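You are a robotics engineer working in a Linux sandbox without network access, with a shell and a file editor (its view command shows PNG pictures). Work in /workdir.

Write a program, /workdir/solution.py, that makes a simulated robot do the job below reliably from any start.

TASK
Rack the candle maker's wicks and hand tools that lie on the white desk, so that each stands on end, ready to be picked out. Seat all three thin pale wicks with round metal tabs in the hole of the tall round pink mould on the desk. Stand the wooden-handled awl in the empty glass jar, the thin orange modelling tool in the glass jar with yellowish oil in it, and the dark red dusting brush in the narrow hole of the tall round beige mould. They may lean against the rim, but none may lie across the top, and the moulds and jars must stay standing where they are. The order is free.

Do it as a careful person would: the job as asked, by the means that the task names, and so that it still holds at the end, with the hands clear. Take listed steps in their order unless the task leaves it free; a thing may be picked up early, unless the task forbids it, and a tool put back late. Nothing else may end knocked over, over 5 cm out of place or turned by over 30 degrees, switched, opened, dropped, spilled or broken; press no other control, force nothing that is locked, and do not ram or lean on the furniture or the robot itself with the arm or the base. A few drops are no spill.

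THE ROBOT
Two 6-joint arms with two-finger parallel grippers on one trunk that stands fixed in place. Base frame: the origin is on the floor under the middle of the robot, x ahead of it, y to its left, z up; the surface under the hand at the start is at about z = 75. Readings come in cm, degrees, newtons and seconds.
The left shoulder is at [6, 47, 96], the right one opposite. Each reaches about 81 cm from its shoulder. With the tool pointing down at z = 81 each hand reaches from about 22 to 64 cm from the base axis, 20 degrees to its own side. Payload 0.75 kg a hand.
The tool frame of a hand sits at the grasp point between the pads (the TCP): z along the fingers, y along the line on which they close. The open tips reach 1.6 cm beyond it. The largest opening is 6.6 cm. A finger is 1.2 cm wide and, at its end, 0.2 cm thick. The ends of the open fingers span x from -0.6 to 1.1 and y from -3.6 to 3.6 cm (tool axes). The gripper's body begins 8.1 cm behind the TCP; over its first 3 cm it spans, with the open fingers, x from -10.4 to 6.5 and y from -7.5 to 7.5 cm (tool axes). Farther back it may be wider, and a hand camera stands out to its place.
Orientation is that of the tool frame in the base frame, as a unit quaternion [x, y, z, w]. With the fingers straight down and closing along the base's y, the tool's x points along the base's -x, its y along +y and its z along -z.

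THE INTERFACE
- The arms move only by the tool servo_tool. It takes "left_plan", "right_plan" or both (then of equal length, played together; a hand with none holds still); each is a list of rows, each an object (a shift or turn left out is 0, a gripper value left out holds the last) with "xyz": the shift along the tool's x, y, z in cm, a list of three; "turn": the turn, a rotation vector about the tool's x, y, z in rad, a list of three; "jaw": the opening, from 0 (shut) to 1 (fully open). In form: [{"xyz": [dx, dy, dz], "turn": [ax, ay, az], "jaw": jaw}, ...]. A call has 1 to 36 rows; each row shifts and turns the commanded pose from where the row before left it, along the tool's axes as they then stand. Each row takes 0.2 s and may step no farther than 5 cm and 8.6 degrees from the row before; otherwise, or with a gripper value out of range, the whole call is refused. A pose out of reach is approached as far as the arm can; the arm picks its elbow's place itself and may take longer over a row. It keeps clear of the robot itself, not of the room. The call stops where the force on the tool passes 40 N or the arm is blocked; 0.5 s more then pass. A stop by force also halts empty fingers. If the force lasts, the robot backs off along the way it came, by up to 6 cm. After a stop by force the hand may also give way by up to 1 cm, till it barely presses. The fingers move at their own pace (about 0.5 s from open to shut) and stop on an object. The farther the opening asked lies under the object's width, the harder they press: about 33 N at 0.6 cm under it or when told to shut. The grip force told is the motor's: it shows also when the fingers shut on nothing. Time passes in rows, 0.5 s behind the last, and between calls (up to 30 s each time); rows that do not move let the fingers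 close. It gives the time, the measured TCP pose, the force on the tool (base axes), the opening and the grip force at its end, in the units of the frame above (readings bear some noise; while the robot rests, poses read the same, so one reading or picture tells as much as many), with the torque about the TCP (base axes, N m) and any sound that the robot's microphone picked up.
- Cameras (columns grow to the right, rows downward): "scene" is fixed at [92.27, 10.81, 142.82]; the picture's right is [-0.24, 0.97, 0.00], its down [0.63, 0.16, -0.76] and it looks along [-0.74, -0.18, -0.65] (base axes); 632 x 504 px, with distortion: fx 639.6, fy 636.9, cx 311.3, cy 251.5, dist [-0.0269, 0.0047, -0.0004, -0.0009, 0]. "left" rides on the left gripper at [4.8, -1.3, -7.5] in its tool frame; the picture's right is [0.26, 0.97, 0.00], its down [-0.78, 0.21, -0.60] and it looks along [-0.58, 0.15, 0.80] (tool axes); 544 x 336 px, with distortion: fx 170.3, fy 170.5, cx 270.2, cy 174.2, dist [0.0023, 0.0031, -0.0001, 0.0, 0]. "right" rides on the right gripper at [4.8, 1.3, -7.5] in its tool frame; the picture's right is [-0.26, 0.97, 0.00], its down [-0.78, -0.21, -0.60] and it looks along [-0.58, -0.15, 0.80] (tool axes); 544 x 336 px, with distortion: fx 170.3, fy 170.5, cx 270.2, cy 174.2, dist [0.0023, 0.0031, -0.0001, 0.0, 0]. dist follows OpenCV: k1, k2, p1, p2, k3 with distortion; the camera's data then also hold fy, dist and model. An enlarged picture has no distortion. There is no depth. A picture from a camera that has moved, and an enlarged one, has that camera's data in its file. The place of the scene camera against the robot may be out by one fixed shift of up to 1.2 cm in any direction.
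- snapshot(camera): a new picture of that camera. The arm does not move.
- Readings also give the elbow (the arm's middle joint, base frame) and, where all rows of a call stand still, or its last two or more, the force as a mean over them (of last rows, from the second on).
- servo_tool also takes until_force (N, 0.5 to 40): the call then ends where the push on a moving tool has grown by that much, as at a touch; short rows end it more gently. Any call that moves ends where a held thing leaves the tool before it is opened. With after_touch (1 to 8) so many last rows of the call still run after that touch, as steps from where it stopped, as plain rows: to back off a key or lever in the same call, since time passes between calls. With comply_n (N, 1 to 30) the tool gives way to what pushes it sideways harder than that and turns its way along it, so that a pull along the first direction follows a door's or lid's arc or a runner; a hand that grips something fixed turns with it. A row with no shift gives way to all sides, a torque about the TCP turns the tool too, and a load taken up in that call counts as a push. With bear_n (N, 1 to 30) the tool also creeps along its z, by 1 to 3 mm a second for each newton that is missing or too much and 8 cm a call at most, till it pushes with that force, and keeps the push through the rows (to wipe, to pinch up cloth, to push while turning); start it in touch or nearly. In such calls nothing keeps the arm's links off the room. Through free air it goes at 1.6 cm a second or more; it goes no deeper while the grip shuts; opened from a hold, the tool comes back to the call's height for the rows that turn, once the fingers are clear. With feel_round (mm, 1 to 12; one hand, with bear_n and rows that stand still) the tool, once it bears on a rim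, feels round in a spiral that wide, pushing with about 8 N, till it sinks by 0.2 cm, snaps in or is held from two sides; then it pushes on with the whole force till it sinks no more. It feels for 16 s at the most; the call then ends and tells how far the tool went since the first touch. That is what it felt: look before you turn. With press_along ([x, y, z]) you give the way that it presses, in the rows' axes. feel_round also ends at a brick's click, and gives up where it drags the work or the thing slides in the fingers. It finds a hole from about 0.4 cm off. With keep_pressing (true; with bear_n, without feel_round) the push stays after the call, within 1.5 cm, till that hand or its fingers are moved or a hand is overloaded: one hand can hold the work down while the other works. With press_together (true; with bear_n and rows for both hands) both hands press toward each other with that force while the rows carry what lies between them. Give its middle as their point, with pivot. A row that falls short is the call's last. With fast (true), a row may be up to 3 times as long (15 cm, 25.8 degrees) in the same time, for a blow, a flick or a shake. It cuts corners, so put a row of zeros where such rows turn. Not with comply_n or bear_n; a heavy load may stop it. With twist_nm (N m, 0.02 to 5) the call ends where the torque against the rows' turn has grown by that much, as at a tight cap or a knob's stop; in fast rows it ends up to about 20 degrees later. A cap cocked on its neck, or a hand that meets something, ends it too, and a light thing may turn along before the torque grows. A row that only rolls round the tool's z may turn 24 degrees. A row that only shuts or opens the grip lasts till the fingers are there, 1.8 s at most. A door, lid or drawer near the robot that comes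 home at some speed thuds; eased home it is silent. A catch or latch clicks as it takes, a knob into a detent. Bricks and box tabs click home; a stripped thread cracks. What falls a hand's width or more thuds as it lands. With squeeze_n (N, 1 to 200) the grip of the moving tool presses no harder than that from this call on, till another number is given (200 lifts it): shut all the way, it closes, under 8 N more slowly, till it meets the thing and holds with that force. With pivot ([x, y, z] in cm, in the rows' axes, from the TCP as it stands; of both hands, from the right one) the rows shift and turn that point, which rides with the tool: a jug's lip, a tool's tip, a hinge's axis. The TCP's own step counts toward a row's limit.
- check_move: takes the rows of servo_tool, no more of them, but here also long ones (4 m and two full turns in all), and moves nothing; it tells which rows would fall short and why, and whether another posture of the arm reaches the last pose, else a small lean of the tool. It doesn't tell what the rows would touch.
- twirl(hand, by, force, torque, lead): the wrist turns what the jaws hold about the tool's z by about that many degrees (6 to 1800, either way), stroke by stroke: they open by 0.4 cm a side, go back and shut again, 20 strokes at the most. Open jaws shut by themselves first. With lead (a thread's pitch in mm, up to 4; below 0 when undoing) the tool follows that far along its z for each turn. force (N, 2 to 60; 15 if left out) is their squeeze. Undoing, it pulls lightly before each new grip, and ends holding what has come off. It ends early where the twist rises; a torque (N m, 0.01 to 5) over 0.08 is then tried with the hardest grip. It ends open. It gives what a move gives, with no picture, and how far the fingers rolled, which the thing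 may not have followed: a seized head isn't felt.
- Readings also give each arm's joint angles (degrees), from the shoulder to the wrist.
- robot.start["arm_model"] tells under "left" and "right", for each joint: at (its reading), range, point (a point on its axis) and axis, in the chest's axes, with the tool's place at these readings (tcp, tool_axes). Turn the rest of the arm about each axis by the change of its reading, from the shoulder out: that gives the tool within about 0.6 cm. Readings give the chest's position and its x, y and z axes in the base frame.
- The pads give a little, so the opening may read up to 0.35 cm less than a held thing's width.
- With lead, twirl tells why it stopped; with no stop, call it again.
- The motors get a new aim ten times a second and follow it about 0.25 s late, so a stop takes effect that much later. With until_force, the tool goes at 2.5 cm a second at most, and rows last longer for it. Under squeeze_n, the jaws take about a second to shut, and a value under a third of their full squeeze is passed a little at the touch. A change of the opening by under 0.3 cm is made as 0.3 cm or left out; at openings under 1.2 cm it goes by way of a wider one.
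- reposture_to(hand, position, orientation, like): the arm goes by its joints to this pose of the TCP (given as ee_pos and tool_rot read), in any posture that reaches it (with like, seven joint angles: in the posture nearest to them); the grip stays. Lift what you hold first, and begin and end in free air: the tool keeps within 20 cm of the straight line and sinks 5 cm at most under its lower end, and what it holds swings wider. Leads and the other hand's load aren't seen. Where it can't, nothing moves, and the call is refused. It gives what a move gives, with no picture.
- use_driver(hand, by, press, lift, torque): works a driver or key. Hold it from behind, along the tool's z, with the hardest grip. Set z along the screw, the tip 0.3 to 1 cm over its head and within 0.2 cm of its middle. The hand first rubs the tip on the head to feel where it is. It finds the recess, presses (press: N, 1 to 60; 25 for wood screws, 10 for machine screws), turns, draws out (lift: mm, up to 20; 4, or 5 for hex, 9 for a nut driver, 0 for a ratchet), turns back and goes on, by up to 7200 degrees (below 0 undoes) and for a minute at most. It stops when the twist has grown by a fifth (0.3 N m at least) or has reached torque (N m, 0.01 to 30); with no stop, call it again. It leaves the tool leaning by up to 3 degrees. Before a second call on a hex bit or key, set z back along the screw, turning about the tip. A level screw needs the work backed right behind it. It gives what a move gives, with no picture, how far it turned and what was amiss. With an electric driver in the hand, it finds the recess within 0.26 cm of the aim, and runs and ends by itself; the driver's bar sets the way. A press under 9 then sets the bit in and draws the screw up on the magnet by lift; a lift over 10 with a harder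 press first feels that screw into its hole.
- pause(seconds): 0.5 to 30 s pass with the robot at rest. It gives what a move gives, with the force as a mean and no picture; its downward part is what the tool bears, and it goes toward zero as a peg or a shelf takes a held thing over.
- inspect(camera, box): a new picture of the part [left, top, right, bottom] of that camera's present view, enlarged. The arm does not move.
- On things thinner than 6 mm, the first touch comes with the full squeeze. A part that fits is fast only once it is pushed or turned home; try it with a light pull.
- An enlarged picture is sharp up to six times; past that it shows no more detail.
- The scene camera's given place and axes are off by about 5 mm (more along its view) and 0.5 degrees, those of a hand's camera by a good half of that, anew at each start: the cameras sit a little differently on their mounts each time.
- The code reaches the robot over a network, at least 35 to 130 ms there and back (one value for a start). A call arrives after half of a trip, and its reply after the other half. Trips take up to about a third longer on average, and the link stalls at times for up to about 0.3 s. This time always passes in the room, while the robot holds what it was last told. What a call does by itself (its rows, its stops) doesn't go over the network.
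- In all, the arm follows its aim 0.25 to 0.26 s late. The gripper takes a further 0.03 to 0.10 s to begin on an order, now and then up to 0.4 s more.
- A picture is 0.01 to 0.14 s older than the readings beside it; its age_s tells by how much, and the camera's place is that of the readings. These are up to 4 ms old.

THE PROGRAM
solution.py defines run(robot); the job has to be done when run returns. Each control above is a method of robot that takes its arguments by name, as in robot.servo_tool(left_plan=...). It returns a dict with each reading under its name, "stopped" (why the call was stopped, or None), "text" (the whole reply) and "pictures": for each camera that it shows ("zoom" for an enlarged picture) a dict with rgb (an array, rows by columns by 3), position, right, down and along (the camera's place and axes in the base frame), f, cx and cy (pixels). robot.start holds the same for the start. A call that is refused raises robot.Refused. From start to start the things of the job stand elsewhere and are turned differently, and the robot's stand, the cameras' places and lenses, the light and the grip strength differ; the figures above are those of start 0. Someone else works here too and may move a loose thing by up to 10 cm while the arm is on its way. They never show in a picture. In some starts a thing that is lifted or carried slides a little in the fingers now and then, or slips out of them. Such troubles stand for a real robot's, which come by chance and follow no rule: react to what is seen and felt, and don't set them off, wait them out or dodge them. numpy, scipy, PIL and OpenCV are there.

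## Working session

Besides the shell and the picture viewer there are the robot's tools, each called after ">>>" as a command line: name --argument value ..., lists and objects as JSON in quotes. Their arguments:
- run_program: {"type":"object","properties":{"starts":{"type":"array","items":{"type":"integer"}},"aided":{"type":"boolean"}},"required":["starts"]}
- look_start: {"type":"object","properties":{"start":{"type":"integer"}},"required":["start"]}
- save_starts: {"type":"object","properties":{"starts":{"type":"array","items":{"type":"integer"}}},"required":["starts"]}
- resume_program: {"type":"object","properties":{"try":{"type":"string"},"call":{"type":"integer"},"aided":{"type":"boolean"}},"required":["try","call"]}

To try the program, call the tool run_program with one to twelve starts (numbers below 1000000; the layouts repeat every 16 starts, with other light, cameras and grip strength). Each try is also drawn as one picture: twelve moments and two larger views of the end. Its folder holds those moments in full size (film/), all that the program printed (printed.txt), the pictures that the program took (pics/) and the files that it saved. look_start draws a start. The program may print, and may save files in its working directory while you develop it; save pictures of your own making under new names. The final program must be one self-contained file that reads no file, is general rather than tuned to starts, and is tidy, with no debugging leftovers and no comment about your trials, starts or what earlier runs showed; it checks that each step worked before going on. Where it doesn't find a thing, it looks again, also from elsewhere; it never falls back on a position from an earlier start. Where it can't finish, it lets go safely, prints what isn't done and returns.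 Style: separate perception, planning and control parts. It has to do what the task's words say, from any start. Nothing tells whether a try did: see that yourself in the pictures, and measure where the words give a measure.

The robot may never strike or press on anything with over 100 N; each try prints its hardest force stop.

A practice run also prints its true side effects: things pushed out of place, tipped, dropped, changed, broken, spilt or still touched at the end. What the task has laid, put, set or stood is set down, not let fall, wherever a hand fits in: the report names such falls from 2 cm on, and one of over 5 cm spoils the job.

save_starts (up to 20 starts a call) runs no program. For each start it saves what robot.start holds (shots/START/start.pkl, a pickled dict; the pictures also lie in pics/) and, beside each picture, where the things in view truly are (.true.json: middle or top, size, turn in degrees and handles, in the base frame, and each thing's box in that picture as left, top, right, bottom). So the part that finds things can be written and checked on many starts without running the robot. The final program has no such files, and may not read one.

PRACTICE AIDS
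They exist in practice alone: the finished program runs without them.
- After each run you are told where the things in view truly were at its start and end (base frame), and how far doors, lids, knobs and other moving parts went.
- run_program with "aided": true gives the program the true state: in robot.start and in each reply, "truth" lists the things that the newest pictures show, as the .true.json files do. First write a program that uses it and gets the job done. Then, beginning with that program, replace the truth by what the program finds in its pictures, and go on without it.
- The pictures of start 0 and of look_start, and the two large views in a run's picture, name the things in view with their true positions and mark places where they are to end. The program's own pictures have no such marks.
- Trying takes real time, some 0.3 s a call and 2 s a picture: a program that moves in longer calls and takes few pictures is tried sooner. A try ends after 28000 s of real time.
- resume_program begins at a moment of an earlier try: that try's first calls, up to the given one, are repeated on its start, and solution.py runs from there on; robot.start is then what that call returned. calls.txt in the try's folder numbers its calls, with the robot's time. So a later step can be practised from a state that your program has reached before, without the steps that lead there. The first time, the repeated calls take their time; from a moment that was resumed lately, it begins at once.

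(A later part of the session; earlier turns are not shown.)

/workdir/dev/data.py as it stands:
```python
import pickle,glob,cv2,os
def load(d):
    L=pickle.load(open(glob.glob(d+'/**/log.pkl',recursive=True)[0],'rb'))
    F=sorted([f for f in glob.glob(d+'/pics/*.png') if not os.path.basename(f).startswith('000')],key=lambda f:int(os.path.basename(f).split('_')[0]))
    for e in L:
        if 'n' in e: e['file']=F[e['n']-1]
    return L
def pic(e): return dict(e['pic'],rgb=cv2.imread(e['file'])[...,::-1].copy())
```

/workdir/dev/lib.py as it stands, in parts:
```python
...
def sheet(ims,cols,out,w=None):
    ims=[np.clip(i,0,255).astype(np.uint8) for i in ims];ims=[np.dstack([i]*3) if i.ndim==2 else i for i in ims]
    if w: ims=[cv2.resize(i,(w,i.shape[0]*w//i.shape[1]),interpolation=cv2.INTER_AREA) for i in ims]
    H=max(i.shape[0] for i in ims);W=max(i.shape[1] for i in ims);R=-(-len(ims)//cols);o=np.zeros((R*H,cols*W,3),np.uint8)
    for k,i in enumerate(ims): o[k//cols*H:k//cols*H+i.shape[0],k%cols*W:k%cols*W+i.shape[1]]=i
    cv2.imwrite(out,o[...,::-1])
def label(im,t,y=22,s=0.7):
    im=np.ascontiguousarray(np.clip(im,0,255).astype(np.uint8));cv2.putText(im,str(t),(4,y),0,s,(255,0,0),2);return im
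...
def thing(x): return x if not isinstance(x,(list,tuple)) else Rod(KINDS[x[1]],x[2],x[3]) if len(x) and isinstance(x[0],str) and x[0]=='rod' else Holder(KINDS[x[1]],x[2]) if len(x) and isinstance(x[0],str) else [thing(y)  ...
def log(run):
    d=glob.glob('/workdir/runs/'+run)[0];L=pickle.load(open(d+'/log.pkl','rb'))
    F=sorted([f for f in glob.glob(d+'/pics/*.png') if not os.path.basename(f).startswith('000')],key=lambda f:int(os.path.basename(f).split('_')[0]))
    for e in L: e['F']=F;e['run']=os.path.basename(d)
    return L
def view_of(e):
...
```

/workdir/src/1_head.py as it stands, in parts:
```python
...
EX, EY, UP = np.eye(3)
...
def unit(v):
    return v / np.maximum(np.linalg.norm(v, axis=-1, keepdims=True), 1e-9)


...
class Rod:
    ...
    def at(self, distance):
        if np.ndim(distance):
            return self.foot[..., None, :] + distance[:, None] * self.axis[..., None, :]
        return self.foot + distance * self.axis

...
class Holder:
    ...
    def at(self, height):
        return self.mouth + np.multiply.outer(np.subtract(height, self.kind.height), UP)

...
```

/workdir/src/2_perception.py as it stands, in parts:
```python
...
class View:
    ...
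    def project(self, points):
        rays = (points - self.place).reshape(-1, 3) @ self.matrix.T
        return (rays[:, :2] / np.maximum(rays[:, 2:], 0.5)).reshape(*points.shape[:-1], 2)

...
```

```bash
cd /workdir && ls runs/015_start10; cat runs/015_start10/out.txt | cut -c1-220
```

```text
calls.txt
film
film.png
log.pkl
out.txt
pics
printed.txt
solution.py
   4 c17 survey scene p 0.90 [53.4 23.3] b 0.94 [ 51.5 -10.9] j 0.94 [50.7 14. ] e 0.86 [43.4 -0.6] | b 1.10 [ 37. -36.] a 1.07 [26. -4.] m 1.04 [34.  0.] w 0.86 [37. 12.] w 0.84 [26. 28.] w 0.83 [26. 20.]
   4 c17 RACK wick [36.5  12.15 75.32] 0.6 left [7.8 1.  5.  0. ] [-45.  36.  79.  -4.  68. -42.]
  10 c22   close 0.77 [0.55 0.3 ] 1.3
  14 c28   close 0.65 [ 0.54 -0.13] -0.2
  18 c33   feel True [-0.11  0.21  0.07]
  20 c34   jaws 1.48 -> 0.07
  21 c35   seating 0.1 [ -7.  34. 113.  58. -69. -28.] [ 0.65  0.   -3.9 ] away [-0.47  0.82  0.33]
  25 c38     held 1.06 [-0.9   0.51  0.55] pin 0.87 0.1
  31 c43     held 0.54 [ 0.33 -0.92  0.55] pin 0.94 0.3
  31 c44   measured rough [-0.64 -0.42  4.  ] doubt 0.33 mis 0.2 tilt 1.1 ERR [-0.16 -0.51  0.3 ] true tilt 2 anchor [0.7 0.4]
  36 c50     held 0.92 [-0.08  0.1  -0.06] pin 0.87 0.1
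  36 c52     held 0.37 [-0.18  0.12 -0.81] pin 0.88 0.8
  36 c52     held 0.39 [ 0.31  0.35 -0.2 ] pin 0.88 0.8
  43 c57     held 0.84 [-0.1   0.07  0.  ] pin 0.95 0.7
  54 c63     held 0.60 [-0.57 -0.2   0.04] pin 0.90 1.1
  54 c64   measured fine [0.69 0.13 0.8 ] doubt 0.18 mis 0.1 tilt 0.3 ERR [ 0.2  -0.24  0.2 ] true tilt 3 anchor [0.8 0.2]
  65 c78   feel False [-0.07 -0.03  0.2 ]
  67 c79   jaws 0.11 -> 0.81
  74 c85   standing 1/1 views 2 0.51 [ 0.6 -0.1  1.1] t2
  74 c86       true [0.7 0.1 1. ] t0 f77.0
  81 c101 survey scene p 0.92 [55.1 23.8] b 0.94 [ 53.1 -10.5] j 0.94 [52.4 14.3] e 0.86 [45.  -0.2] | b 1.10 [ 39. -36.] a 1.07 [27. -4.] m 1.04 [36.  1.] w 0.84 [28. 28.] w 0.83 [28. 20.]
  81 c101 RACK wick [27.59 28.3  75.32] 4.3 left [7.8 1.  0.  0. ] [-45.   0. 137.   0.  43. 134.]
  91 c106   close 0.81 [-0.64 -0.05] 0.7
  96 c112   close 0.60 [ 0.96 -0.07] -0.5
 101 c118   feel True [-0.21  0.21  0.04]
 102 c119   jaws 1.55 -> 0.07
 104 c120   seating 2.3 [  -4.   38.  107. -107.   81.  147.] [-0.56 -0.33 -3.9 ] away [-0.24  0.91  0.33]
 109 c123     held 1.07 [ 0.03 -0.   -0.  ] pin 0.88 0.0
 117 c128     held 0.60 [ 0.3   0.18 -0.51] pin 0.87 0.7
 117 c129   measured rough [-2.82 -0.25  2.92] doubt 0.31 mis 0.2 tilt 1.2 ERR [-0.21 -0.35  0.22] true tilt 1 anchor [0.2 0.3]
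 124 c137     held 0.97 [ 0.06 -0.03  0.18] pin 0.92 0.1
 124 c139     held 0.61 [-0.22  0.14  0.09] pin 0.94 0.8
 124 c140   measured fine [-0.42  0.    0.92] doubt 0.19 mis 0.0 tilt 0.6 ERR [-0.04 -0.15  0.22] true tilt 1 anchor [0.2 0. ]
 134 c152   feel False [ 0.06 -0.04  0.1 ]
 135 c153   jaws 0.07 -> 0.78
 142 c159   standing 2/2 views 2 0.60 [ 0.6 -0.1  1.1] t3 0.52 [-0.7 -0.9  1.1] t4
 142 c160       true [0.7 0.1 1. ] t0 f77.0 [-0.6 -0.4  1. ] t0 f77.0
 151 c175 survey scene p 0.91 [54.4 23.5] b 0.94 [ 52.4 -10.8] j 0.94 [51.7 14.1] e 0.87 [44.3 -0.4] | b 1.10 [ 38. -36.] a 1.07 [27. -4.] m 1.04 [35.  1.] w 0.83 [27. 20.]
 151 c175 RACK wick [26.96 20.21 75.32] 2.9 left [7.8 1.  0.  0. ] [-56.   9. 124.   0.  47. 122.]
 161 c180   close 0.82 [-0.05  0.12] -1.0
 165 c186   close 0.71 [-0.04 -0.13] 1.0
 170 c192   feel True [-0.01  0.14  0.11]
 172 c193   jaws 1.48 -> 0.07
 174 c194   seating 1.9 [ -4.  35. 117.  58. -77. -24.] [-0.32  0.56 -3.9 ] away [-0.47  0.82  0.33]
 179 c197     held 0.81 [-0.32  0.14  0.4 ] pin 0.87 0.0
 187 c202     held 0.33 [ 0.56 -0.77  0.19] pin 0.95 0.7
 187 c202     held 0.37 [ 2.46 -3.91 -1.17] pin 0.95 0.7
 202 c208     held 0.66 [ 0.5   0.29 -0.51] pin 0.92 1.1
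 202 c209   measured rough [-1.49  2.63  3.15] doubt 0.96 mis 0.6 tilt 1.6 ERR [-0.07  0.41 -0.35] true tilt 2 anchor [ 0.5 -0. ]
 205 c213   NOPIN 0.6 0.18 0.4
Trying again: the pink mould is no longer seen in its place
 215 c231 survey scene p 0.92 [54.7 23.5] b 0.94 [ 52.8 -10.8] j 0.93 [52.1 14.1] e 0.87 [44.7 -0.4] | b 1.10 [ 39. -36.] a 1.07 [27. -4.] m 1.04 [36.  1.]
 215 c231   seating 2.2 [  -5.   35.  117. -125.   77.  156.] [-0.32  0.56 -3.9 ] away [-0.5   0.8   0.33]
 222 c234     held 0.96 [ 0.13 -0.13 -0.51] pin 0.88 0.0
 230 c239     held 0.34 [ 0.13  0.46 -0.24] pin 0.94 1.0
 230 c239     held 0.31 [-0.53 -3.03 -3.82] pin 0.94 1.0
 245 c245     held 0.57 [ 0.49  0.37 -0.2 ] pin 0.91 1.2
 245 c246   measured rough [-1.23  1.84  2.72] doubt 0.93 mis 0.5 tilt 1.4 ERR [-0.23 -0.43  0.32] true tilt 2 anchor [0.2 0.5]
 249 c251   NOPIN 0.6 0.20 0.1
 249 c253     held 0.80 [-0.26 -1.42 -1.75] pin 0.93 0.9
 256 c258     held 0.48 [-0.89  0.93 -0.86] pin 0.87 0.8
 256 c259   measured fine [-0.61 -0.59 -0.85] doubt 0.21 mis 0.5 tilt 2.9 ERR [-0.07 -1.67 -1.66] true tilt 2 anchor [0.1 1.8]
 258 c262     held 0.80 [-0.31 -1.44 -1.82] pin 0.87 0.0
 258 c264     held 0.49 [-1.05  1.57 -0.6 ] pin 0.94 1.5
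 258 c265   measured fine [-0.72 -0.49 -0.85] doubt 0.22 mis 0.6 tilt 2.5 ERR [ 0.02 -0.26  3.15] true tilt 0 anchor [0.4 3. ]
 263 c270     held 0.62 [0.28 0.99 1.79] pin 0.87 0.0
 263 c272     held 0.49 [ 0.46 -0.21  2.34] pin 0.92 2.5
 269 c277     held 0.64 [0.37 1.08 1.45] pin 0.91 1.0
 275 c282     held 0.39 [ 0.53 -0.01  1.08] pin 0.94 2.4
 275 c282     held 0.39 [ 0.53 -0.01  1.08] pin 0.94 2.4
Trying again: the wick can't be made out over the pink mould
 285 c299 survey scene p 0.92 [54.6 26.5] b 0.94 [52.7 -7.8] j 0.94 [52.  17.1] e 0.87 [44.6  2.6] | b 1.10 [ 39. -33.] a 1.07 [27. -1.] m 1.04 [36.  4.]
 285 c299   seating 0.8 [-37.  27. 128. -38. -78.  14.] [-0.32  0.56 -3.9 ] away [-0.94 -0.02  0.33]
 292 c302     held 0.68 [0.95 1.79 2.68] pin 0.87 0.0
 297 c307     held 0.42 [ 1.01 -0.31  0.72] pin 0.87 2.2
 297 c307     held 0.63 [1.37 0.16 3.47] pin 0.87 2.2
 306 c312     held 1.00 [0.61 0.91 1.76] pin 0.90 1.0
 312 c317     held 0.57 [ 0.22 -0.2   1.11] pin 0.90 2.1
Trying again: the wick can't be made out over the pink mould
 321 c333 survey scene p 0.92 [54.6 26.5] b 0.93 [52.7 -7.8] j 0.93 [52.  17.1] e 0.87 [44.6  2.6] | b 1.10 [ 39. -33.] a 1.07 [27. -1.] m 1.04 [36.  4.]
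 321 c333   seating 1.0 [ -43.   31.  118.  121.   82. -155.] [-0.32  0.56 -3.9 ] away [-0.91 -0.26  0.33]
 328 c336     held 0.64 [0.72 0.68 1.4 ] pin 0.89 0.0
 332 c341     held 0.64 [0.74 1.31 3.32] pin 0.89 1.8
 339 c346     held 0.97 [0.72 1.56 1.95] pin 0.91 1.0
 346 c351     held 0.53 [-0.02 -0.14  1.17] pin 0.90 1.9
Trying again: the wick can't be made out over the pink mould
 353 c367 survey scene p 0.92 [54.6 26.5] b 0.93 [52.7 -7.8] j 0.94 [52.  17.1] e 0.86 [44.6  2.6] | b 1.10 [ 39. -33.] a 1.07 [27. -1.] m 1.04 [36.  4.]
 353 c367   seating 1.6 [-16.  25. 133.  13. -77.  -6.] [-0.32  0.56 -3.9 ] away [-0.83  0.46  0.33]
 360 c370     held 0.73 [0.8  1.9  2.77] pin 0.87 0.0
 365 c375     held 0.66 [ 2.14 -1.23  3.21] pin 0.95 2.5
 372 c380     held 0.94 [0.71 0.63 1.79] pin 0.90 1.1
 378 c385     held 0.59 [ 0.17 -0.11  1.13] pin 0.95 2.5
 378 c386   measured rough [-1.32  3.63  7.81] doubt 0.91 mis 5.6 tilt 5.0 ERR [-0.23 -1.53  0.09] true tilt 7 anchor [0.4 1.7]
 387 c395     held 0.93 [-0.19 -0.87 -1.87] pin 0.83 0.0
 387 c397     held 0.48 [-0.59  1.3  -0.43] pin 0.89 1.3
 387 c398   measured fine [-0.62 -0.51 -1.08] doubt 0.18 mis 0.4 tilt 2.5 ERR [-0.02 -0.33  2.91] true tilt 0 anchor [0.8 3. ]
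 390 c401     held 0.96 [-0.06  0.76  2.01] pin 0.86 0.0
 390 c403     held 0.34 [ 0.25 -0.55  0.54] pin 0.95 2.5
 390 c403     held 0.34 [ 0.25 -0.55  0.54] pin 0.95 2.5
 396 c408     held 0.62 [ 0.29  0.55 -0.03] pin 0.87 1.3
 402 c413     held 0.34 [ 0.25 -1.03 -1.75] pin 0.95 2.5
 402 c413     held 0.34 [ 0.25 -1.03 -1.75] pin 0.95 2.5
Trying again: the wick can't be made out over the pink mould
 412 c430 survey scene p 0.92 [55.1 26.5] b 0.93 [53.1 -7.8] j 0.93 [52.3 17.1] e 0.87 [45.   2.6] | b 1.10 [ 39. -33.] a 1.07 [27. -1.] m 1.04 [36.  4.]
 426 c440   feel False [-0.08  0.1   0.14]
 428 c441   jaws 0.07 -> 1.52
 435 c447   NOPIN 4.2 0.00 0.0
 435 c447   standing 2/2 views 1 0.96 [ 0.5 -1.5  0.3] t34 1.00 [-0.6 -1.6  0.1] t36
 435 c448       true [0.7 0.1 1. ] t0 f77.0 [-0.6 -0.4  1. ] t0 f77.0
 435 c460 survey scene p 0.92 [55.1 26.5] b 0.94 [53.1 -7.8] j 0.94 [52.3 17.1] e 0.87 [45.   2.6] | b 1.10 [ 39. -33.] a 1.07 [27. -1.] m 1.04 [36.  4.] w 0.85 [28. 23.] w 0.63 [57. 46.] w 0.62 [56. 44.]
 435 c460 RACK modelling tool [35.98  3.52 75.45] 0.8 left [10.2  1.  32.   0. ] [-43.  31.  95. -41.  44. -93.]
 446 c465   close 1.05 [-1.32 -3.8 ] -0.7
 447 c468   close 1.03 [0.06 0.14] 0.0
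 451 c474   close 1.04 [ 0.11 -0.13] 0.0
 456 c479   feel True [-0.05  0.08  0.12]
 457 c480   jaws 2.44 -> 0.78
 459 c481   seating 0.0 [ -41.   34.   66. -156.  -57.  130.] [-1.6 -0.  -6.1] away [-0.94  0.    0.33]
 465 c484     held 0.91 [-1.15  0.48 -0.27] pin 0.92 0.0
 472 c489     held 0.73 [-0.43  0.33  0.37] pin 0.72 0.9
 472 c490   measured rough [-1.39 -0.02  2.94] doubt 0.46 mis 0.1 tilt 27.7 ERR [ 0.11 -0.33  0.35] true tilt  anchor [ 0.6 -0.1]
 477 c496     held 0.90 [ 0.07  0.38 -0.06] pin 0.85 0.2
 477 c498     held 0.76 [ 0.22 -0.04 -0.26] pin 0.72 1.4
 477 c499   measured fine [0.01 0.11 0.95] doubt 0.37 mis 0.0 tilt 26.8 ERR [ 0.18 -0.36  0.33] true tilt  anchor [ 0.7 -0.1]
 491 c516   feel False [0.58 0.03 0.08]
 493 c517   jaws 0.78 -> 2.37
 500 c523   standing 1/1 views 2 0.88 [2.7 0.3 0.7] t38
 500 c524       true [2.7 0.4 0.7] t52 f75.4
 507 c539 survey scene p 0.92 [54.8 23. ] b 0.94 [ 52.9 -11.3] j 0.81 [52.2 13.6] e 0.86 [44.8 -0.9] | b 1.10 [ 39. -37.] a 1.07 [27. -5.] w 0.85 [28. 20.] w 0.63 [57. 42.] w 0.62 [55. 40.]
 507 c539 RACK awl [27.24 -4.71 75.76] 0.5 right [10.6  1.  18.   0. ] [ 66.  46.  62.  -6.  89. -17.]
 514 c544   close 1.02 [-1.37  0.24] -2.0
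 516 c547   close 1.02 [ 0.09 -0.11] -1.0
 520 c553   close 0.93 [0.2  0.27] -0.0
 525 c560   feel True [0.09 0.11 0.19]
 526 c561   jaws 3.18 -> 1.41
 528 c562   seating 0.0 [ 59.  42.  58. -43.  61.  74.] [-1.6 -0.  -6.1] away [-0.94  0.    0.33]
 532 c565     held 0.94 [ 0.24 -0.55 -0.31] pin 0.85 0.1
 537 c570     held 0.72 [ 0.4   0.21 -0.23] pin 0.72 1.1
 537 c571   measured rough [-0.1   0.15  2.56] doubt 0.72 mis 0.1 tilt 25.4 ERR [-0.05 -0.06 -0.01] true tilt  anchor [-0.4  0.1]
 544 c579     held 0.93 [-0.1  -0.58  0.04] pin 0.86 0.1
 544 c581     held 0.73 [-0.04 -0.28  0.03] pin 0.70 0.9
 544 c582   measured fine [0.08 0.09 1.86] doubt 0.69 mis 0.0 tilt 26.9 ERR [ 0.1  -0.03 -0.09] true tilt  anchor [-0.4  0. ]
 558 c600   feel False [0.01 0.09 0.2 ]
 560 c601   jaws 1.41 -> 3.18
 565 c607   standing 1/1 views 2 0.84 [ 1.6  0.2 -0.8] t40
 565 c608       true [2.1 0.1 0.2] t46 f76.4
 570 c623 survey scene p 0.91 [53.6 23. ] b 0.94 [ 51.7 -11.3] j 0.81 [50.9 13.5] e 0.71 [43.5 -0.9] | b 1.10 [ 38. -37.] w 0.85 [27. 20.] w 0.64 [56. 42.] w 0.61 [54. 40.]
 570 c623 RACK wick [54.13 40.37 75.32] 7.8 left [ 7.8 -1.  20.  10. ] [ -20.   32.   88.   26.   58. -122.]
 577 c628   close 0.06 [ 1.61 -2.95] 5.3
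Trying again: the wick is not where it was seen
 580 c643 survey scene p 0.91 [53.6 23. ] b 0.93 [ 51.7 -11.3] j 0.82 [50.9 13.5] e 0.71 [43.5 -0.9] | b 1.10 [ 38. -37.] w 0.85 [27. 20.] w 0.64 [56. 42.] w 0.61 [54. 41.]
 580 c643 RACK brush [ 37.62 -36.65  75.53] 0.5 right [ 8.6  1.  18.   0. ] [ 12.  25. 102.   6.  71.  17.]
 588 c648   close 1.03 [0.63 0.21] -3.3
 591 c654   close 1.04 [ 0.27 -0.19] 0.0
 597 c661   feel True [-0.14  0.14  0.03]
 598 c662   jaws 2.59 -> 0.89
 600 c663   seating 0.0 [ 49.  32.  86. -70.  42.  96.] [-0.2 -0.  -2.6] away [-0.94  0.    0.33]
 603 c666     held 0.92 [ 0.54 -0.03 -0.06] pin 0.92 0.1
 608 c671     held 1.01 [ 0.37 -0.34 -0.4 ] pin 0.99 0.9
 608 c672   measured rough [0.21 0.04 2.58] doubt 0.28 mis 0.2 tilt 13.5 ERR [-0.11 -0.23 -0.34] true tilt  anchor [-0.1 -0.3]
 615 c681     held 0.91 [ 0.21  0.03 -0.02] pin 0.86 0.2
 615 c683     held 1.02 [-0.13 -0.64 -0.02] pin 0.97 0.9
 615 c684   measured fine [ 0.16 -0.24  1.41] doubt 0.23 mis 0.1 tilt 14.1 ERR [ 0.13 -0.23 -0.14] true tilt  anchor [-0.3 -0.1]
 623 c694   feel False [-0.03  0.01  0.13]
 625 c695   jaws 0.89 -> 2.59
 630 c701   standing 1/1 views 2 0.89 [3.9 0.3 3.6] t40
 630 c702       true [4.2 0.1 3.8] t50 f78.2
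 634 c717 survey scene p 0.92 [53.8 22.9] b 0.84 [ 51.9 -11.4] j 0.81 [51.1 13.5] e 0.72 [43.7 -1.2] | w 0.85 [27. 20.] w 0.59 [56. 41.]
 634 c717 RACK wick [26.7  19.74 75.32] 8.6 left [7.8 1.  0.  0. ] [-57.   9. 124.   0.  47. 123.]
 643 c722   close 0.72 [0.35 0.74] 0.0
 647 c728   close 0.69 [ 0.06 -0.12] 0.2
 652 c733   feel True [-0.1   0.17  0.06]
 653 c734   jaws 1.55 -> 0.11
 655 c735   seating 4.4 [-50.  37. 110. -67. -79.  30.] [-0.56 -0.33 -3.9 ] away [-0.91 -0.24  0.33]
 661 c738     held 1.07 [0.03 0.58 0.59] pin 0.87 0.0
 667 c743     held 0.99 [ 1.33 -2.   -1.91] pin 0.84 1.1
 667 c744   measured rough [-2.49 -4.71  5.43] doubt 0.76 mis 2.7 tilt 6.7 ERR [-0.04 -4.58  2.2 ] true tilt 5 anchor [0.5 4.4]
 675 c752     held 0.68 [-0.32 -1.16 -2.13] pin 0.87 0.2
 675 c754     held 0.82 [-0.41  1.32  0.25] pin 0.92 2.7
 682 c759     held 0.54 [-0.42  0.51 -0.56] pin 0.86 2.4
 689 c764     held 0.60 [-0.26 -0.06 -0.38] pin 0.74 2.7
 689 c765   measured fine [-0.64 -0.71 -1.1 ] doubt 0.42 mis 1.1 tilt 3.0 ERR [-0.18 -0.64  2.99] true tilt 0 anchor [0.7 5.6]
 703 c781   feel False [-0.01  0.07 -0.21]
 705 c782   jaws 0.11 -> 0.81
 711 c786   NOPIN 0.6 -0.00 0.0
 711 c788   standing 3/3 views 1 1.06 [-1.  -1.6  0.3] t33 1.02 [ 0.4 -1.5  0.2] t35 0.67 [0.7 1.2 0.8] t21
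 711 c789       true [-0.1  4.1 -1. ] t0 f75.0 [0.8 0.1 1. ] t0 f77.0 [-0.5 -0.4  1. ] t0 f77.0
 717 c803 survey scene p 0.92 [54.9 28.9] b 0.84 [53.  -5.4] j 0.81 [52.2 19.5] e 0.71 [44.8  4.8] | w 0.60 [56. 47.]
 717 c804   standing 3/3 views 1 0.94 [ 0.6 -1.5  0.4] t31 0.92 [-0.6 -2.   0.9] t18 0.69 [0.7 0.7 1.1] t6
 717 c805       true [-0.1  4.1 -1. ] t0 f75.0 [0.8 0.1 1. ] t0 f77.0 [-0.5 -0.4  1. ] t0 f77.0
 717 c806   standing 1/1 views 1 0.93 [ 1.3 -2.6  0.7] t38
 717 c807       true [2.7 0.4 0.7] t52 f75.4
 717 c808   standing 1/1 views 1 0.99 [ 1.8  0.3 -0.6] t37
 717 c809       true [2.1 0.1 0.2] t46 f76.4
 717 c810   standing 1/1 views 1 0.93 [ 3.8 -0.1  4. ] t35
 717 c811       true [4.2 0.1 3.8] t50 f78.2
All wicks and tools stand in their holders.
 717 c811 end; cpu 77
```

```bash
cd /workdir && cat > dev/t_crop.py <<'E'
exec(open('/workdir/dev/lib.py').read())
ims=[]
for run in ['014_start0','014_start3','015_start1','015_start2','015_start5','015_start7','015_start9','015_start10','015_start12','015_start14']:
    L=[e for e in log(run) if e['tag']=='held' and e['args'][0][1]=='wick' and abs(e['args'][1]-1.2)<.01]
    for e in L[2:6]:
        v=view_of(e);r=thing(e['args'][0])
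        p=v.project(r.at(1.5)[None])[0];s=np.linalg.norm(v.project((r.at(1.5)+unit(np.cross(UP,r.foot-v.place)))[None])[0]-p)
        M=np.array([[24/s,0,120-p[0]*24/s],[0,24/s,120-p[1]*24/s]])
        ims.append(label(cv2.warpAffine(v.rgb,M,(240,240)),'%s c%d %.0f'%(run[9:],e['c'],s),s=0.5))
    print(run,v.rgb.shape)
sheet(ims,8,'tmp/a.png')
E
python dev/t_crop.py
```

```text
Traceback (most recent call last):
  File "/workdir/dev/t_crop.py", line 10, in <module>
    print(run,v.rgb.shape)
              ^
NameError: name 'v' is not defined
```

View /workdir/tmp/a.png

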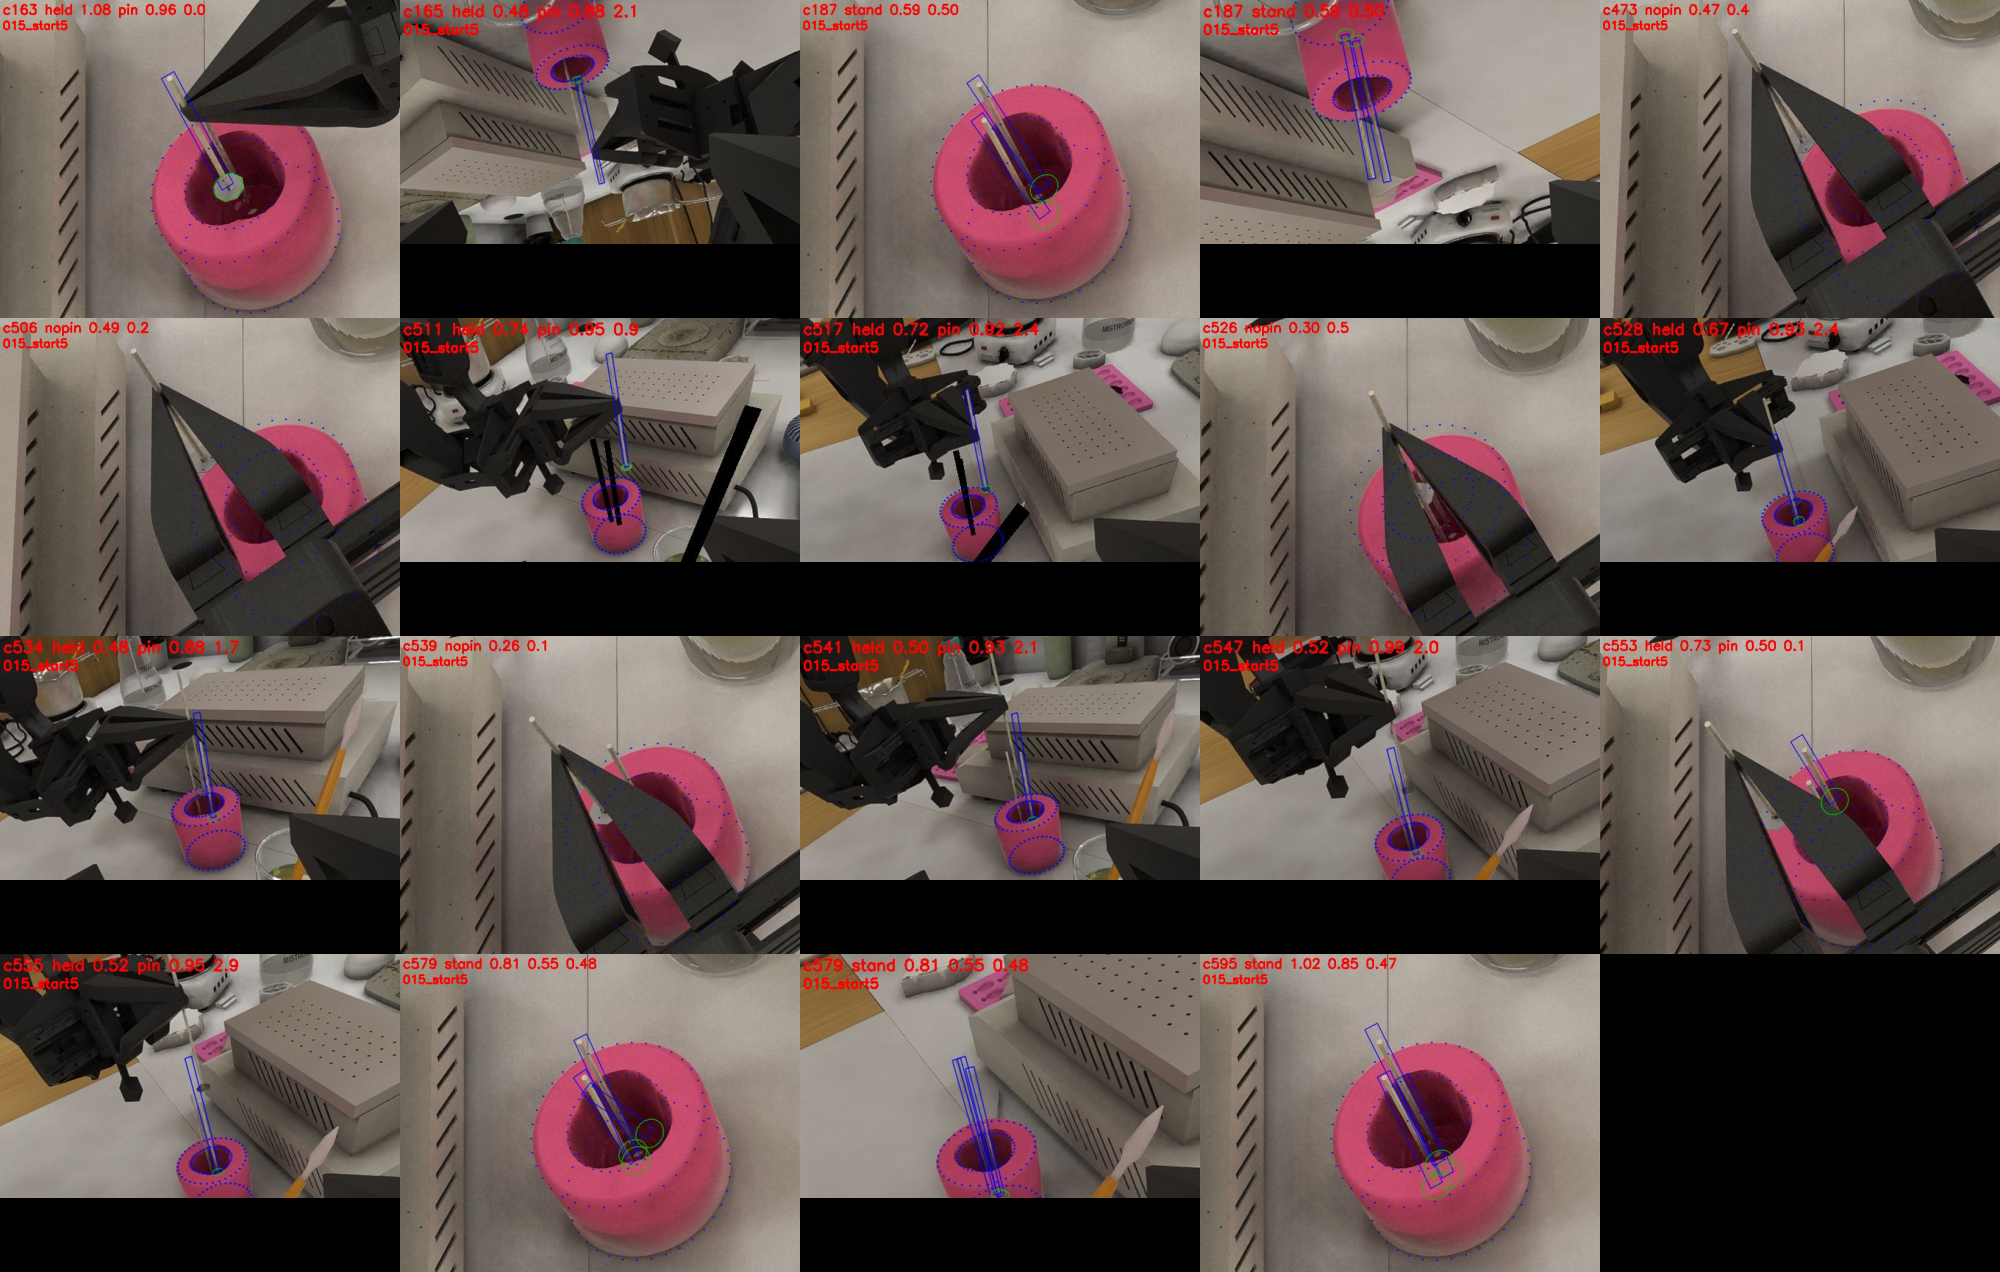

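```bash
cd /workdir && sed -i "s/'014_start0','014_start3',//" dev/t_crop.py && python dev/t_crop.py && echo ok
```

```text
015_start1 (333, 544, 3)
015_start2 (333, 544, 3)
015_start5 (333, 544, 3)
015_start7 (333, 544, 3)
015_start9 (333, 544, 3)
015_start10 (333, 544, 3)
015_start12 (333, 544, 3)
015_start14 (333, 544, 3)
ok
```

View /workdir/tmp/a.png

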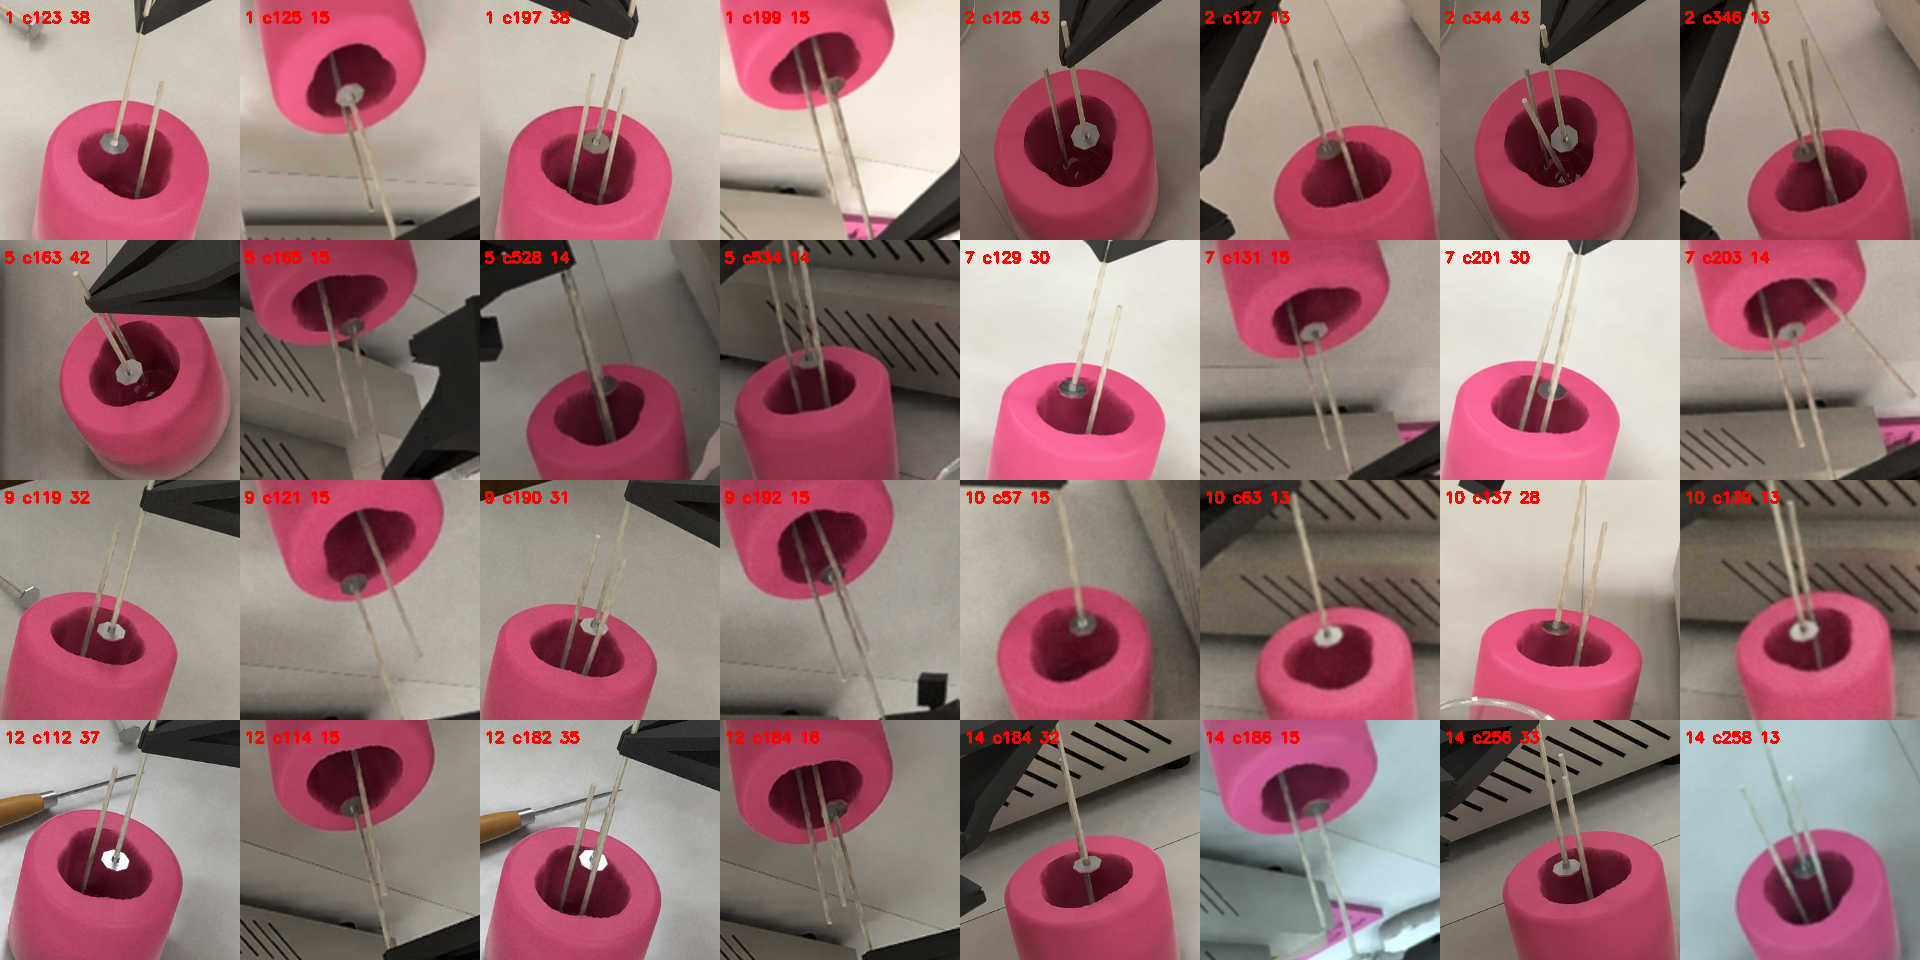

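```bash
cd /workdir && grep -v "  held\|close" runs/015_start14/out.txt | cut -c1-260 | sed -n 1,200p | tail -n +28; grep "survey\|RACK\|Not\|Trying" runs/015_start2/out.txt | cut -c1-220 | tail -14
```

```text
 127 c155   seating 4.2 [ -51.   47.   89.   88.   96. -135.] [-0.32  0.56 -3.9 ] away [-0.67 -0.67  0.33]
 134 c158   NOPIN 0.6 0.27 0.2
Trying again: the pink mould is no longer seen in its place
 138 c170 survey scene p 0.94 [52.9 24.2] b 0.95 [ 54.2 -15. ] j 0.78 [56.8  9.3] e 0.77 [49. -4.] | b 1.09 [ 31. -23.] a 1.08 [30.  7.] m 1.01 [36. -5.] w 0.85 [32. 29.] w 0.57 [63. 18.]
 138 c170   seating 4.2 [  -2.   37.  111. -106.   83.  149.] [-0.65  0.   -3.9 ] away [-0.24  0.91  0.33]
 151 c179   measured rough [-3.17  1.64  2.75] doubt 0.29 mis 0.2 tilt 2.1 ERR [-0.29  0.1   0.15] true tilt 2 anchor [0.9 0.1]
 156 c187   measured fine [-0.71 -0.1   1.01] doubt 0.17 mis 0.0 tilt 0.8 ERR [-0.37  0.02  0.01] true tilt 2 anchor [1.  0.1]
 165 c197   feel False [ 0.09  0.01 -0.02]
 167 c198   jaws 0.08 -> 0.78
 174 c204   standing 2/2 views 2 0.82 [-1.   0.2  1.1] t7 0.41 [-0.7 -1.9  0.6] t25
 174 c205       true [-0.8  0.1  1. ] t4 f77.0 [ 0.6 -0.3  1. ] t0 f77.0
 180 c217 survey scene p 1.03 [53.8 23.4] b 0.95 [ 55.1 -15.7] j 0.78 [57.5  8.9] e 0.78 [49.9 -4.7] | b 1.09 [ 31. -24.] a 1.08 [31.  7.] m 1.01 [37. -6.] w 0.86 [33. 28.]
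 180 c217 RACK wick [32.55 28.09 75.32] 5.9 left [ 7.8 -1.  20.  -5. ] [-51.   2. 137.  33.  36. -76.]
 195 c233   feel True [-0.26  0.18  0.12]
 196 c234   jaws 1.48 -> 0.08
 198 c235   seating 2.5 [ -1.  32. 101. -87.  67. -51.] [ 0.33  0.56 -3.9 ] away [-0.24  0.91  0.33]
 218 c249   measured rough [0.74 3.23 2.57] doubt 0.27 mis 0.1 tilt 1.4 ERR [-0.48 -0.06  0.17] true tilt 0 anchor [ 0.7 -0.2]
 224 c259   measured fine [-0.09  0.59  0.63] doubt 0.14 mis 0.0 tilt 1.5 ERR [-0.42  0.07  0.23] true tilt 1 anchor [ 0.9 -0.2]
 236 c272   feel False [-0.07  0.01  0.21]
 238 c273   jaws 0.08 -> 0.78
 244 c279   standing 3/3 views 2 0.75 [ 0.5 -0.3  1.1] t4 0.77 [-0.2  1.5  0.8] t18 0.45 [ 0.5 -0.   1. ] t9
 244 c280       true [-0.8  0.2  1. ] t4 f77.0 [ 0.7 -0.3  1. ] t0 f77.0 [0.  1.8 1. ] t15 f76.9
 250 c292 survey scene p 0.96 [53.8 23.3] b 0.95 [ 55.  -15.9] j 0.79 [57.4  8.7] e 0.77 [49.8 -4.9] | b 1.09 [ 31. -24.] a 1.08 [31.  7.] m 1.01 [37. -6.]
 250 c292 RACK modelling tool [36.8  -5.78 75.45] 4.1 left [ 10.2   1.   25.  -10. ] [-49.  58.  42. -27.  76. -75.]
 268 c308   feel True [-0.1 -0.   0.2]
 269 c309   jaws 2.38 -> 0.78
 271 c310   seating 0.4 [ -48.   37.   73. -125.  -32.  138.] [ 0.   1.6 -6.1] away [-0.91  0.25  0.33]
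 282 c319   measured rough [-0.3   1.76  3.17] doubt 0.43 mis 0.1 tilt 27.6 ERR [-0.45  0.37 -0.11] true tilt  anchor [ 0.9 -0.5]
 290 c331   measured fine [-0.21  0.31  0.96] doubt 0.35 mis 0.0 tilt 28.1 ERR [-0.49  0.16  0.04] true tilt  anchor [ 1.1 -0.4]
 305 c349   feel False [-0.08 -0.01  0.23]
 307 c350   jaws 0.78 -> 2.38
 313 c356   standing 1/1 views 2 0.74 [ 0.7 -2.6  0.6] t38
 313 c357       true [ 0.7 -2.7  0.7] t71 f75.3
 318 c369 survey scene p 0.96 [54.1 23. ] b 0.95 [ 55.4 -16.2] j 0.70 [58.2  8.3] e 0.77 [50.2 -5.2] | b 1.09 [ 32. -24.] a 1.08 [32.  6.]
 318 c369 RACK awl [31.7   6.24 75.76] 0.4 right [10.6 -1.  18.   0. ] [ 63.  42.  70.   4.  50. -11.]
 336 c388   feel True [-0.14  0.   -0.03]
 337 c389   jaws 3.2 -> 1.36
Trying again: the right arm fell short of its aim
 342 c402 survey scene p 0.98 [53.7 23.1] b 0.95 [ 54.9 -16.1] j 0.70 [57.7  8.4] e 0.78 [49.7 -5.1] | b 1.09 [ 31. -24.]
 342 c402   seating 0.0 [  51.   41.   60.  -42.   55. -112.] [-1.6 -0.  -6.1] away [-0.94  0.    0.33]
 356 c411   measured rough [ 0.6  -0.13  4.84] doubt 0.70 mis 0.2 tilt 26.3 ERR [-0.2  -0.31 -0.07] true tilt  anchor [0.2 0.1]
 364 c423   measured fine [-0.05 -0.19  0.69] doubt 0.58 mis 0.0 tilt 27.4 ERR [ 0.02 -0.14 -0.19] true tilt  anchor [0.1 0.1]
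 376 c437   feel True [-0.01  0.21  4.86]
Trying again: the awl caught on its way in
 387 c452 survey scene p 0.96 [53.1 23.9] b 0.95 [ 54.3 -15.3] j 0.70 [57.   9.2] e 0.77 [49.1 -4.3] | b 1.09 [ 31. -24.]
 387 c452   seating 0.0 [ 51.  41.  60. 140. -54.  64.] [-1.6 -0.  -6.1] away [-0.94 -0.05  0.33]
 387 c453 CHECK right hand would fall short: row 16 (row 16: the arm can't take that pose from this posture; short by 1.4 cm and 5.0 degrees; another posture of the arm reaches the last pose)
Trying again: the right arm can't go that way
 387 c463 survey scene p 0.96 [53.1 23.9] b 0.95 [ 54.3 -15.3] j 0.70 [57.   9.2] e 0.78 [49.1 -4.3] | b 1.09 [ 31. -24.]
 387 c463   seating 0.1 [ 30.  36.  79.  73.  39. 112.] [-1.6 -0.  -6.1] away [-0.26 -0.91  0.33]
 401 c472   measured rough [0.81 0.01 5.77] doubt 0.73 mis 0.1 tilt 25.8 ERR [-0.1  -0.45 -0.42] true tilt  anchor [-0.8  0.6]
 410 c484   measured fine [0.12 0.07 1.16] doubt 0.59 mis 0.0 tilt 25.5 ERR [ 0.29 -0.29 -0.01] true tilt  anchor [-0.9  0.6]
 415 c490   feel True [-0.17  0.12  5.48]
Trying again: the awl caught on its way in
 425 c505 survey scene p 0.97 [52.  24.4] b 0.95 [ 53.3 -14.8] j 0.71 [56.   9.7] e 0.77 [48.  -3.5] | b 1.09 [ 30. -23.]
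 425 c505   seating 0.1 [  32.   36.   79. -110.  -39.  -65.] [-1.6 -0.  -6.1] away [-0.24 -0.91  0.33]
 425 c506 CHECK right hand would fall short: row 21, 22 (row 21: the arm can't take that pose from this posture; short by 1.2 cm and 7.0 degrees; another posture of the arm reaches the last pose)
Trying again: the right arm can't go that way
 425 c516 survey scene p 0.97 [52.  24.4] b 0.95 [ 53.3 -14.8] j 0.70 [56.   9.7] e 0.77 [48.  -3.5] | b 1.08 [ 30. -23.]
Trying again: the right arm fell short of its aim
 438 c531 survey scene p 0.97 [52.  24.4] b 0.96 [ 53.3 -14.8] j 0.70 [56.   9.7] e 0.77 [48.  -3.5] | b 1.09 [ 30. -23.]
 448 c538   feel False [-0.15 -0.19  0.08]
 449 c539   jaws 1.36 -> 3.16
Trying again: the right arm fell short of its aim
 454 c545   NOPIN 4.2 0.36 0.2
 454 c545   standing 0/0 views 1
 454 c546       true
 454 c556 survey scene p 0.97 [52.  24.4] b 0.95 [ 53.3 -14.8] j 0.70 [56.   9.7] e 0.77 [48.  -3.5] | b 1.09 [ 30. -23.] a 1.07 [29.  7.]
 454 c556 RACK awl [29.43  6.93 75.76] 0.7 left [10.6 -1.  18.   0. ] [ -65.   40.   74.   12.   80. -141.]
 473 c577   feel True [0.03 0.22 0.22]
 474 c578   jaws 3.2 -> 1.36
 476 c579   seating 0.2 [ -38.   44.   64.  -62.   32. -131.] [-1.6 -0.  -6.1] away [-0.3   0.89  0.33]
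 485 c588   measured rough [0.08 0.84 3.57] doubt 0.63 mis 0.1 tilt 26.1 ERR [-0.4  -0.14 -0.03] true tilt  anchor [0.2 0.4]
 493 c600   measured fine [-0.12  0.04  0.69] doubt 0.54 mis 0.0 tilt 25.3 ERR [-0.27 -0.17 -0.07] true tilt  anchor [0.3 0.4]
 507 c617   feel False [-0.1   0.19  0.03]
 510 c618   jaws 1.36 -> 3.16
 516 c624   standing 1/1 views 2 0.93 [ 1.4 -1.  -0.5] t36
 516 c625       true [ 1.4 -0.7 -0.6] t92 f75.2
 521 c637 survey scene p 0.97 [53.3 23.9] b 0.95 [ 54.6 -15.3] j 0.70 [57.3  9.2] e 0.75 [49.  -4.1] | b 1.09 [ 31. -24.]
 521 c637 RACK brush [ 31.   -23.54  75.53] 2.1 right [8.6 1.  0.  0. ] [ 43.  16. 113.   0.  51.   6.]
 538 c657   feel True [-0.15  0.35  0.68]
 539 c658   jaws 2.57 -> 0.0
Trying again: the jaws missed the brush
 543 c672 survey scene p 0.97 [53.8 22.7] b 0.95 [ 55.1 -16.4] j 0.70 [57.8  8. ] e 0.75 [49.5 -5.2] |
 550 c684 survey left p 0.97 [53.8 22.7] b 0.95 [ 55.1 -16.4] j 0.70 [57.8  8. ] e 0.75 [49.5 -5.2] |
 555 c698 survey left p 0.97 [53.8 22.7] b 0.95 [ 55.1 -16.4] j 0.70 [57.8  8. ] e 0.75 [49.5 -5.2] |
 560 c713 survey left p 0.97 [53.8 22.7] b 0.95 [ 55.1 -16.4] j 0.70 [57.8  8. ] e 0.75 [49.5 -5.2] | w 0.54 [62. 28.]
 565 c727 survey left p 0.97 [53.8 22.7] b 0.95 [ 55.1 -16.4] j 0.70 [57.8  8. ] e 0.75 [49.5 -5.2] | w 0.54 [62. 28.] m 0.61 [ 63. -15.]
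 576 c742 survey right p 0.97 [53.8 22.7] b 0.95 [ 55.1 -16.4] j 0.70 [57.8  8. ] e 0.75 [49.5 -5.2] | w 0.54 [62. 28.] m 0.61 [ 63. -15.]
 583 c756 survey right p 0.97 [53.8 22.7] b 0.95 [ 55.1 -16.4] j 0.70 [57.8  8. ] e 0.75 [49.5 -5.2] | w 0.54 [62. 28.] m 0.61 [ 63. -15.]
 588 c771 survey right p 0.97 [53.8 22.7] b 0.95 [ 55.1 -16.4] j 0.70 [57.8  8. ] e 0.75 [49.5 -5.2] | w 0.54 [62. 28.] m 0.61 [ 63. -15.]
 595 c790 survey right p 0.97 [53.8 22.7] b 0.95 [ 55.1 -16.4] j 0.70 [57.8  8. ] e 0.75 [49.5 -5.2] | w 0.54 [62. 28.] m 0.61 [ 63. -15.]
Not done: 1 brush not seen standing in the beige mould.
 602 c792 end; cpu 63
 195 c236 survey scene p 1.04 [53.1 20.7] b 0.92 [ 45.5 -21.3] j 0.99 [55.   7.3] e 0.77 [44.5 -1.9] | b 0.96 [ 37. -34.] w 0.88 [27. 28.]
 195 c236 RACK brush [ 37.02 -34.21  75.53] 0.7 right [ 8.6 -1.  18.   0. ] [  9.   4. 134.  27.  36. -80.]
 252 c306 survey scene p 1.04 [52.4 22.4] b 0.85 [ 44.8 -19.6] j 0.99 [54.3  9. ] e 0.78 [43.8 -0.2] | w 0.87 [26. 29.]
 252 c306 RACK wick [26.43 29.37 75.32] 8.5 left [7.8 1.  0.  0. ] [-45.  -2. 140.   0.  42. 135.]
 321 c382 survey scene p 1.03 [52.1 20.4] b 0.85 [ 44.6 -21.5] j 0.99 [54.1  7.1] e 0.77 [43.5 -2.2] |
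 328 c394 survey left p 1.03 [52.1 20.4] b 0.85 [ 44.6 -21.5] j 0.99 [54.1  7.1] e 0.77 [43.5 -2.2] |
 333 c408 survey left p 1.03 [52.1 20.4] b 0.85 [ 44.6 -21.5] j 0.99 [54.1  7.1] e 0.77 [43.5 -2.2] | w 0.49 [44. -9.] a 0.49 [43. -8.]
 338 c423 survey left p 1.03 [52.1 20.4] b 0.85 [ 44.6 -21.5] j 0.99 [54.1  7.1] e 0.77 [43.5 -2.2] | w 0.49 [44. -9.] a 0.49 [43. -8.] m 0.77 [ 60. -14.] m 0.54 [44. -8.]
 344 c437 survey left p 1.03 [52.1 20.4] b 0.85 [ 44.6 -21.5] j 0.99 [54.1  7.1] e 0.77 [43.5 -2.2] | w 0.49 [44. -9.] a 0.49 [43. -8.] m 0.77 [ 60. -14.] m 0.54 [44. -8.] m 0.50 [ 55. -10.]
 352 c454 survey right p 1.03 [52.1 20.4] b 0.85 [ 44.6 -21.5] j 0.99 [54.1  7.1] e 0.77 [43.5 -2.2] | w 0.49 [44. -9.] a 0.49 [43. -8.] m 0.77 [ 60. -14.] m 0.54 [44. -8.] m 0.50 [ 55. -10.]
 358 c468 survey right p 1.03 [52.1 20.4] b 0.85 [ 44.6 -21.5] j 0.99 [54.1  7.1] e 0.77 [43.5 -2.2] | w 0.49 [44. -9.] a 0.49 [43. -8.] m 0.77 [ 60. -14.] m 0.54 [44. -8.] m 0.50 [ 55. -10.]
 363 c483 survey right p 1.03 [52.1 20.4] b 0.85 [ 44.6 -21.5] j 0.99 [54.1  7.1] e 0.77 [43.5 -2.2] | w 0.49 [44. -9.] a 0.49 [43. -8.] m 0.77 [ 60. -14.] m 0.54 [44. -8.] m 0.50 [ 55. -10.] b 0.50 [ 55. -29.]
 369 c498 survey right p 1.03 [52.1 20.4] b 0.85 [ 44.6 -21.5] j 0.99 [54.1  7.1] e 0.77 [43.5 -2.2] | w 0.49 [44. -9.] a 0.49 [43. -8.] m 0.77 [ 60. -14.] m 0.54 [44. -8.] m 0.50 [ 55. -10.] b 0.50 [ 55. -29.] w 0.48 [6
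Not done: 1 modelling tool not seen standing in the jar with oil.
```

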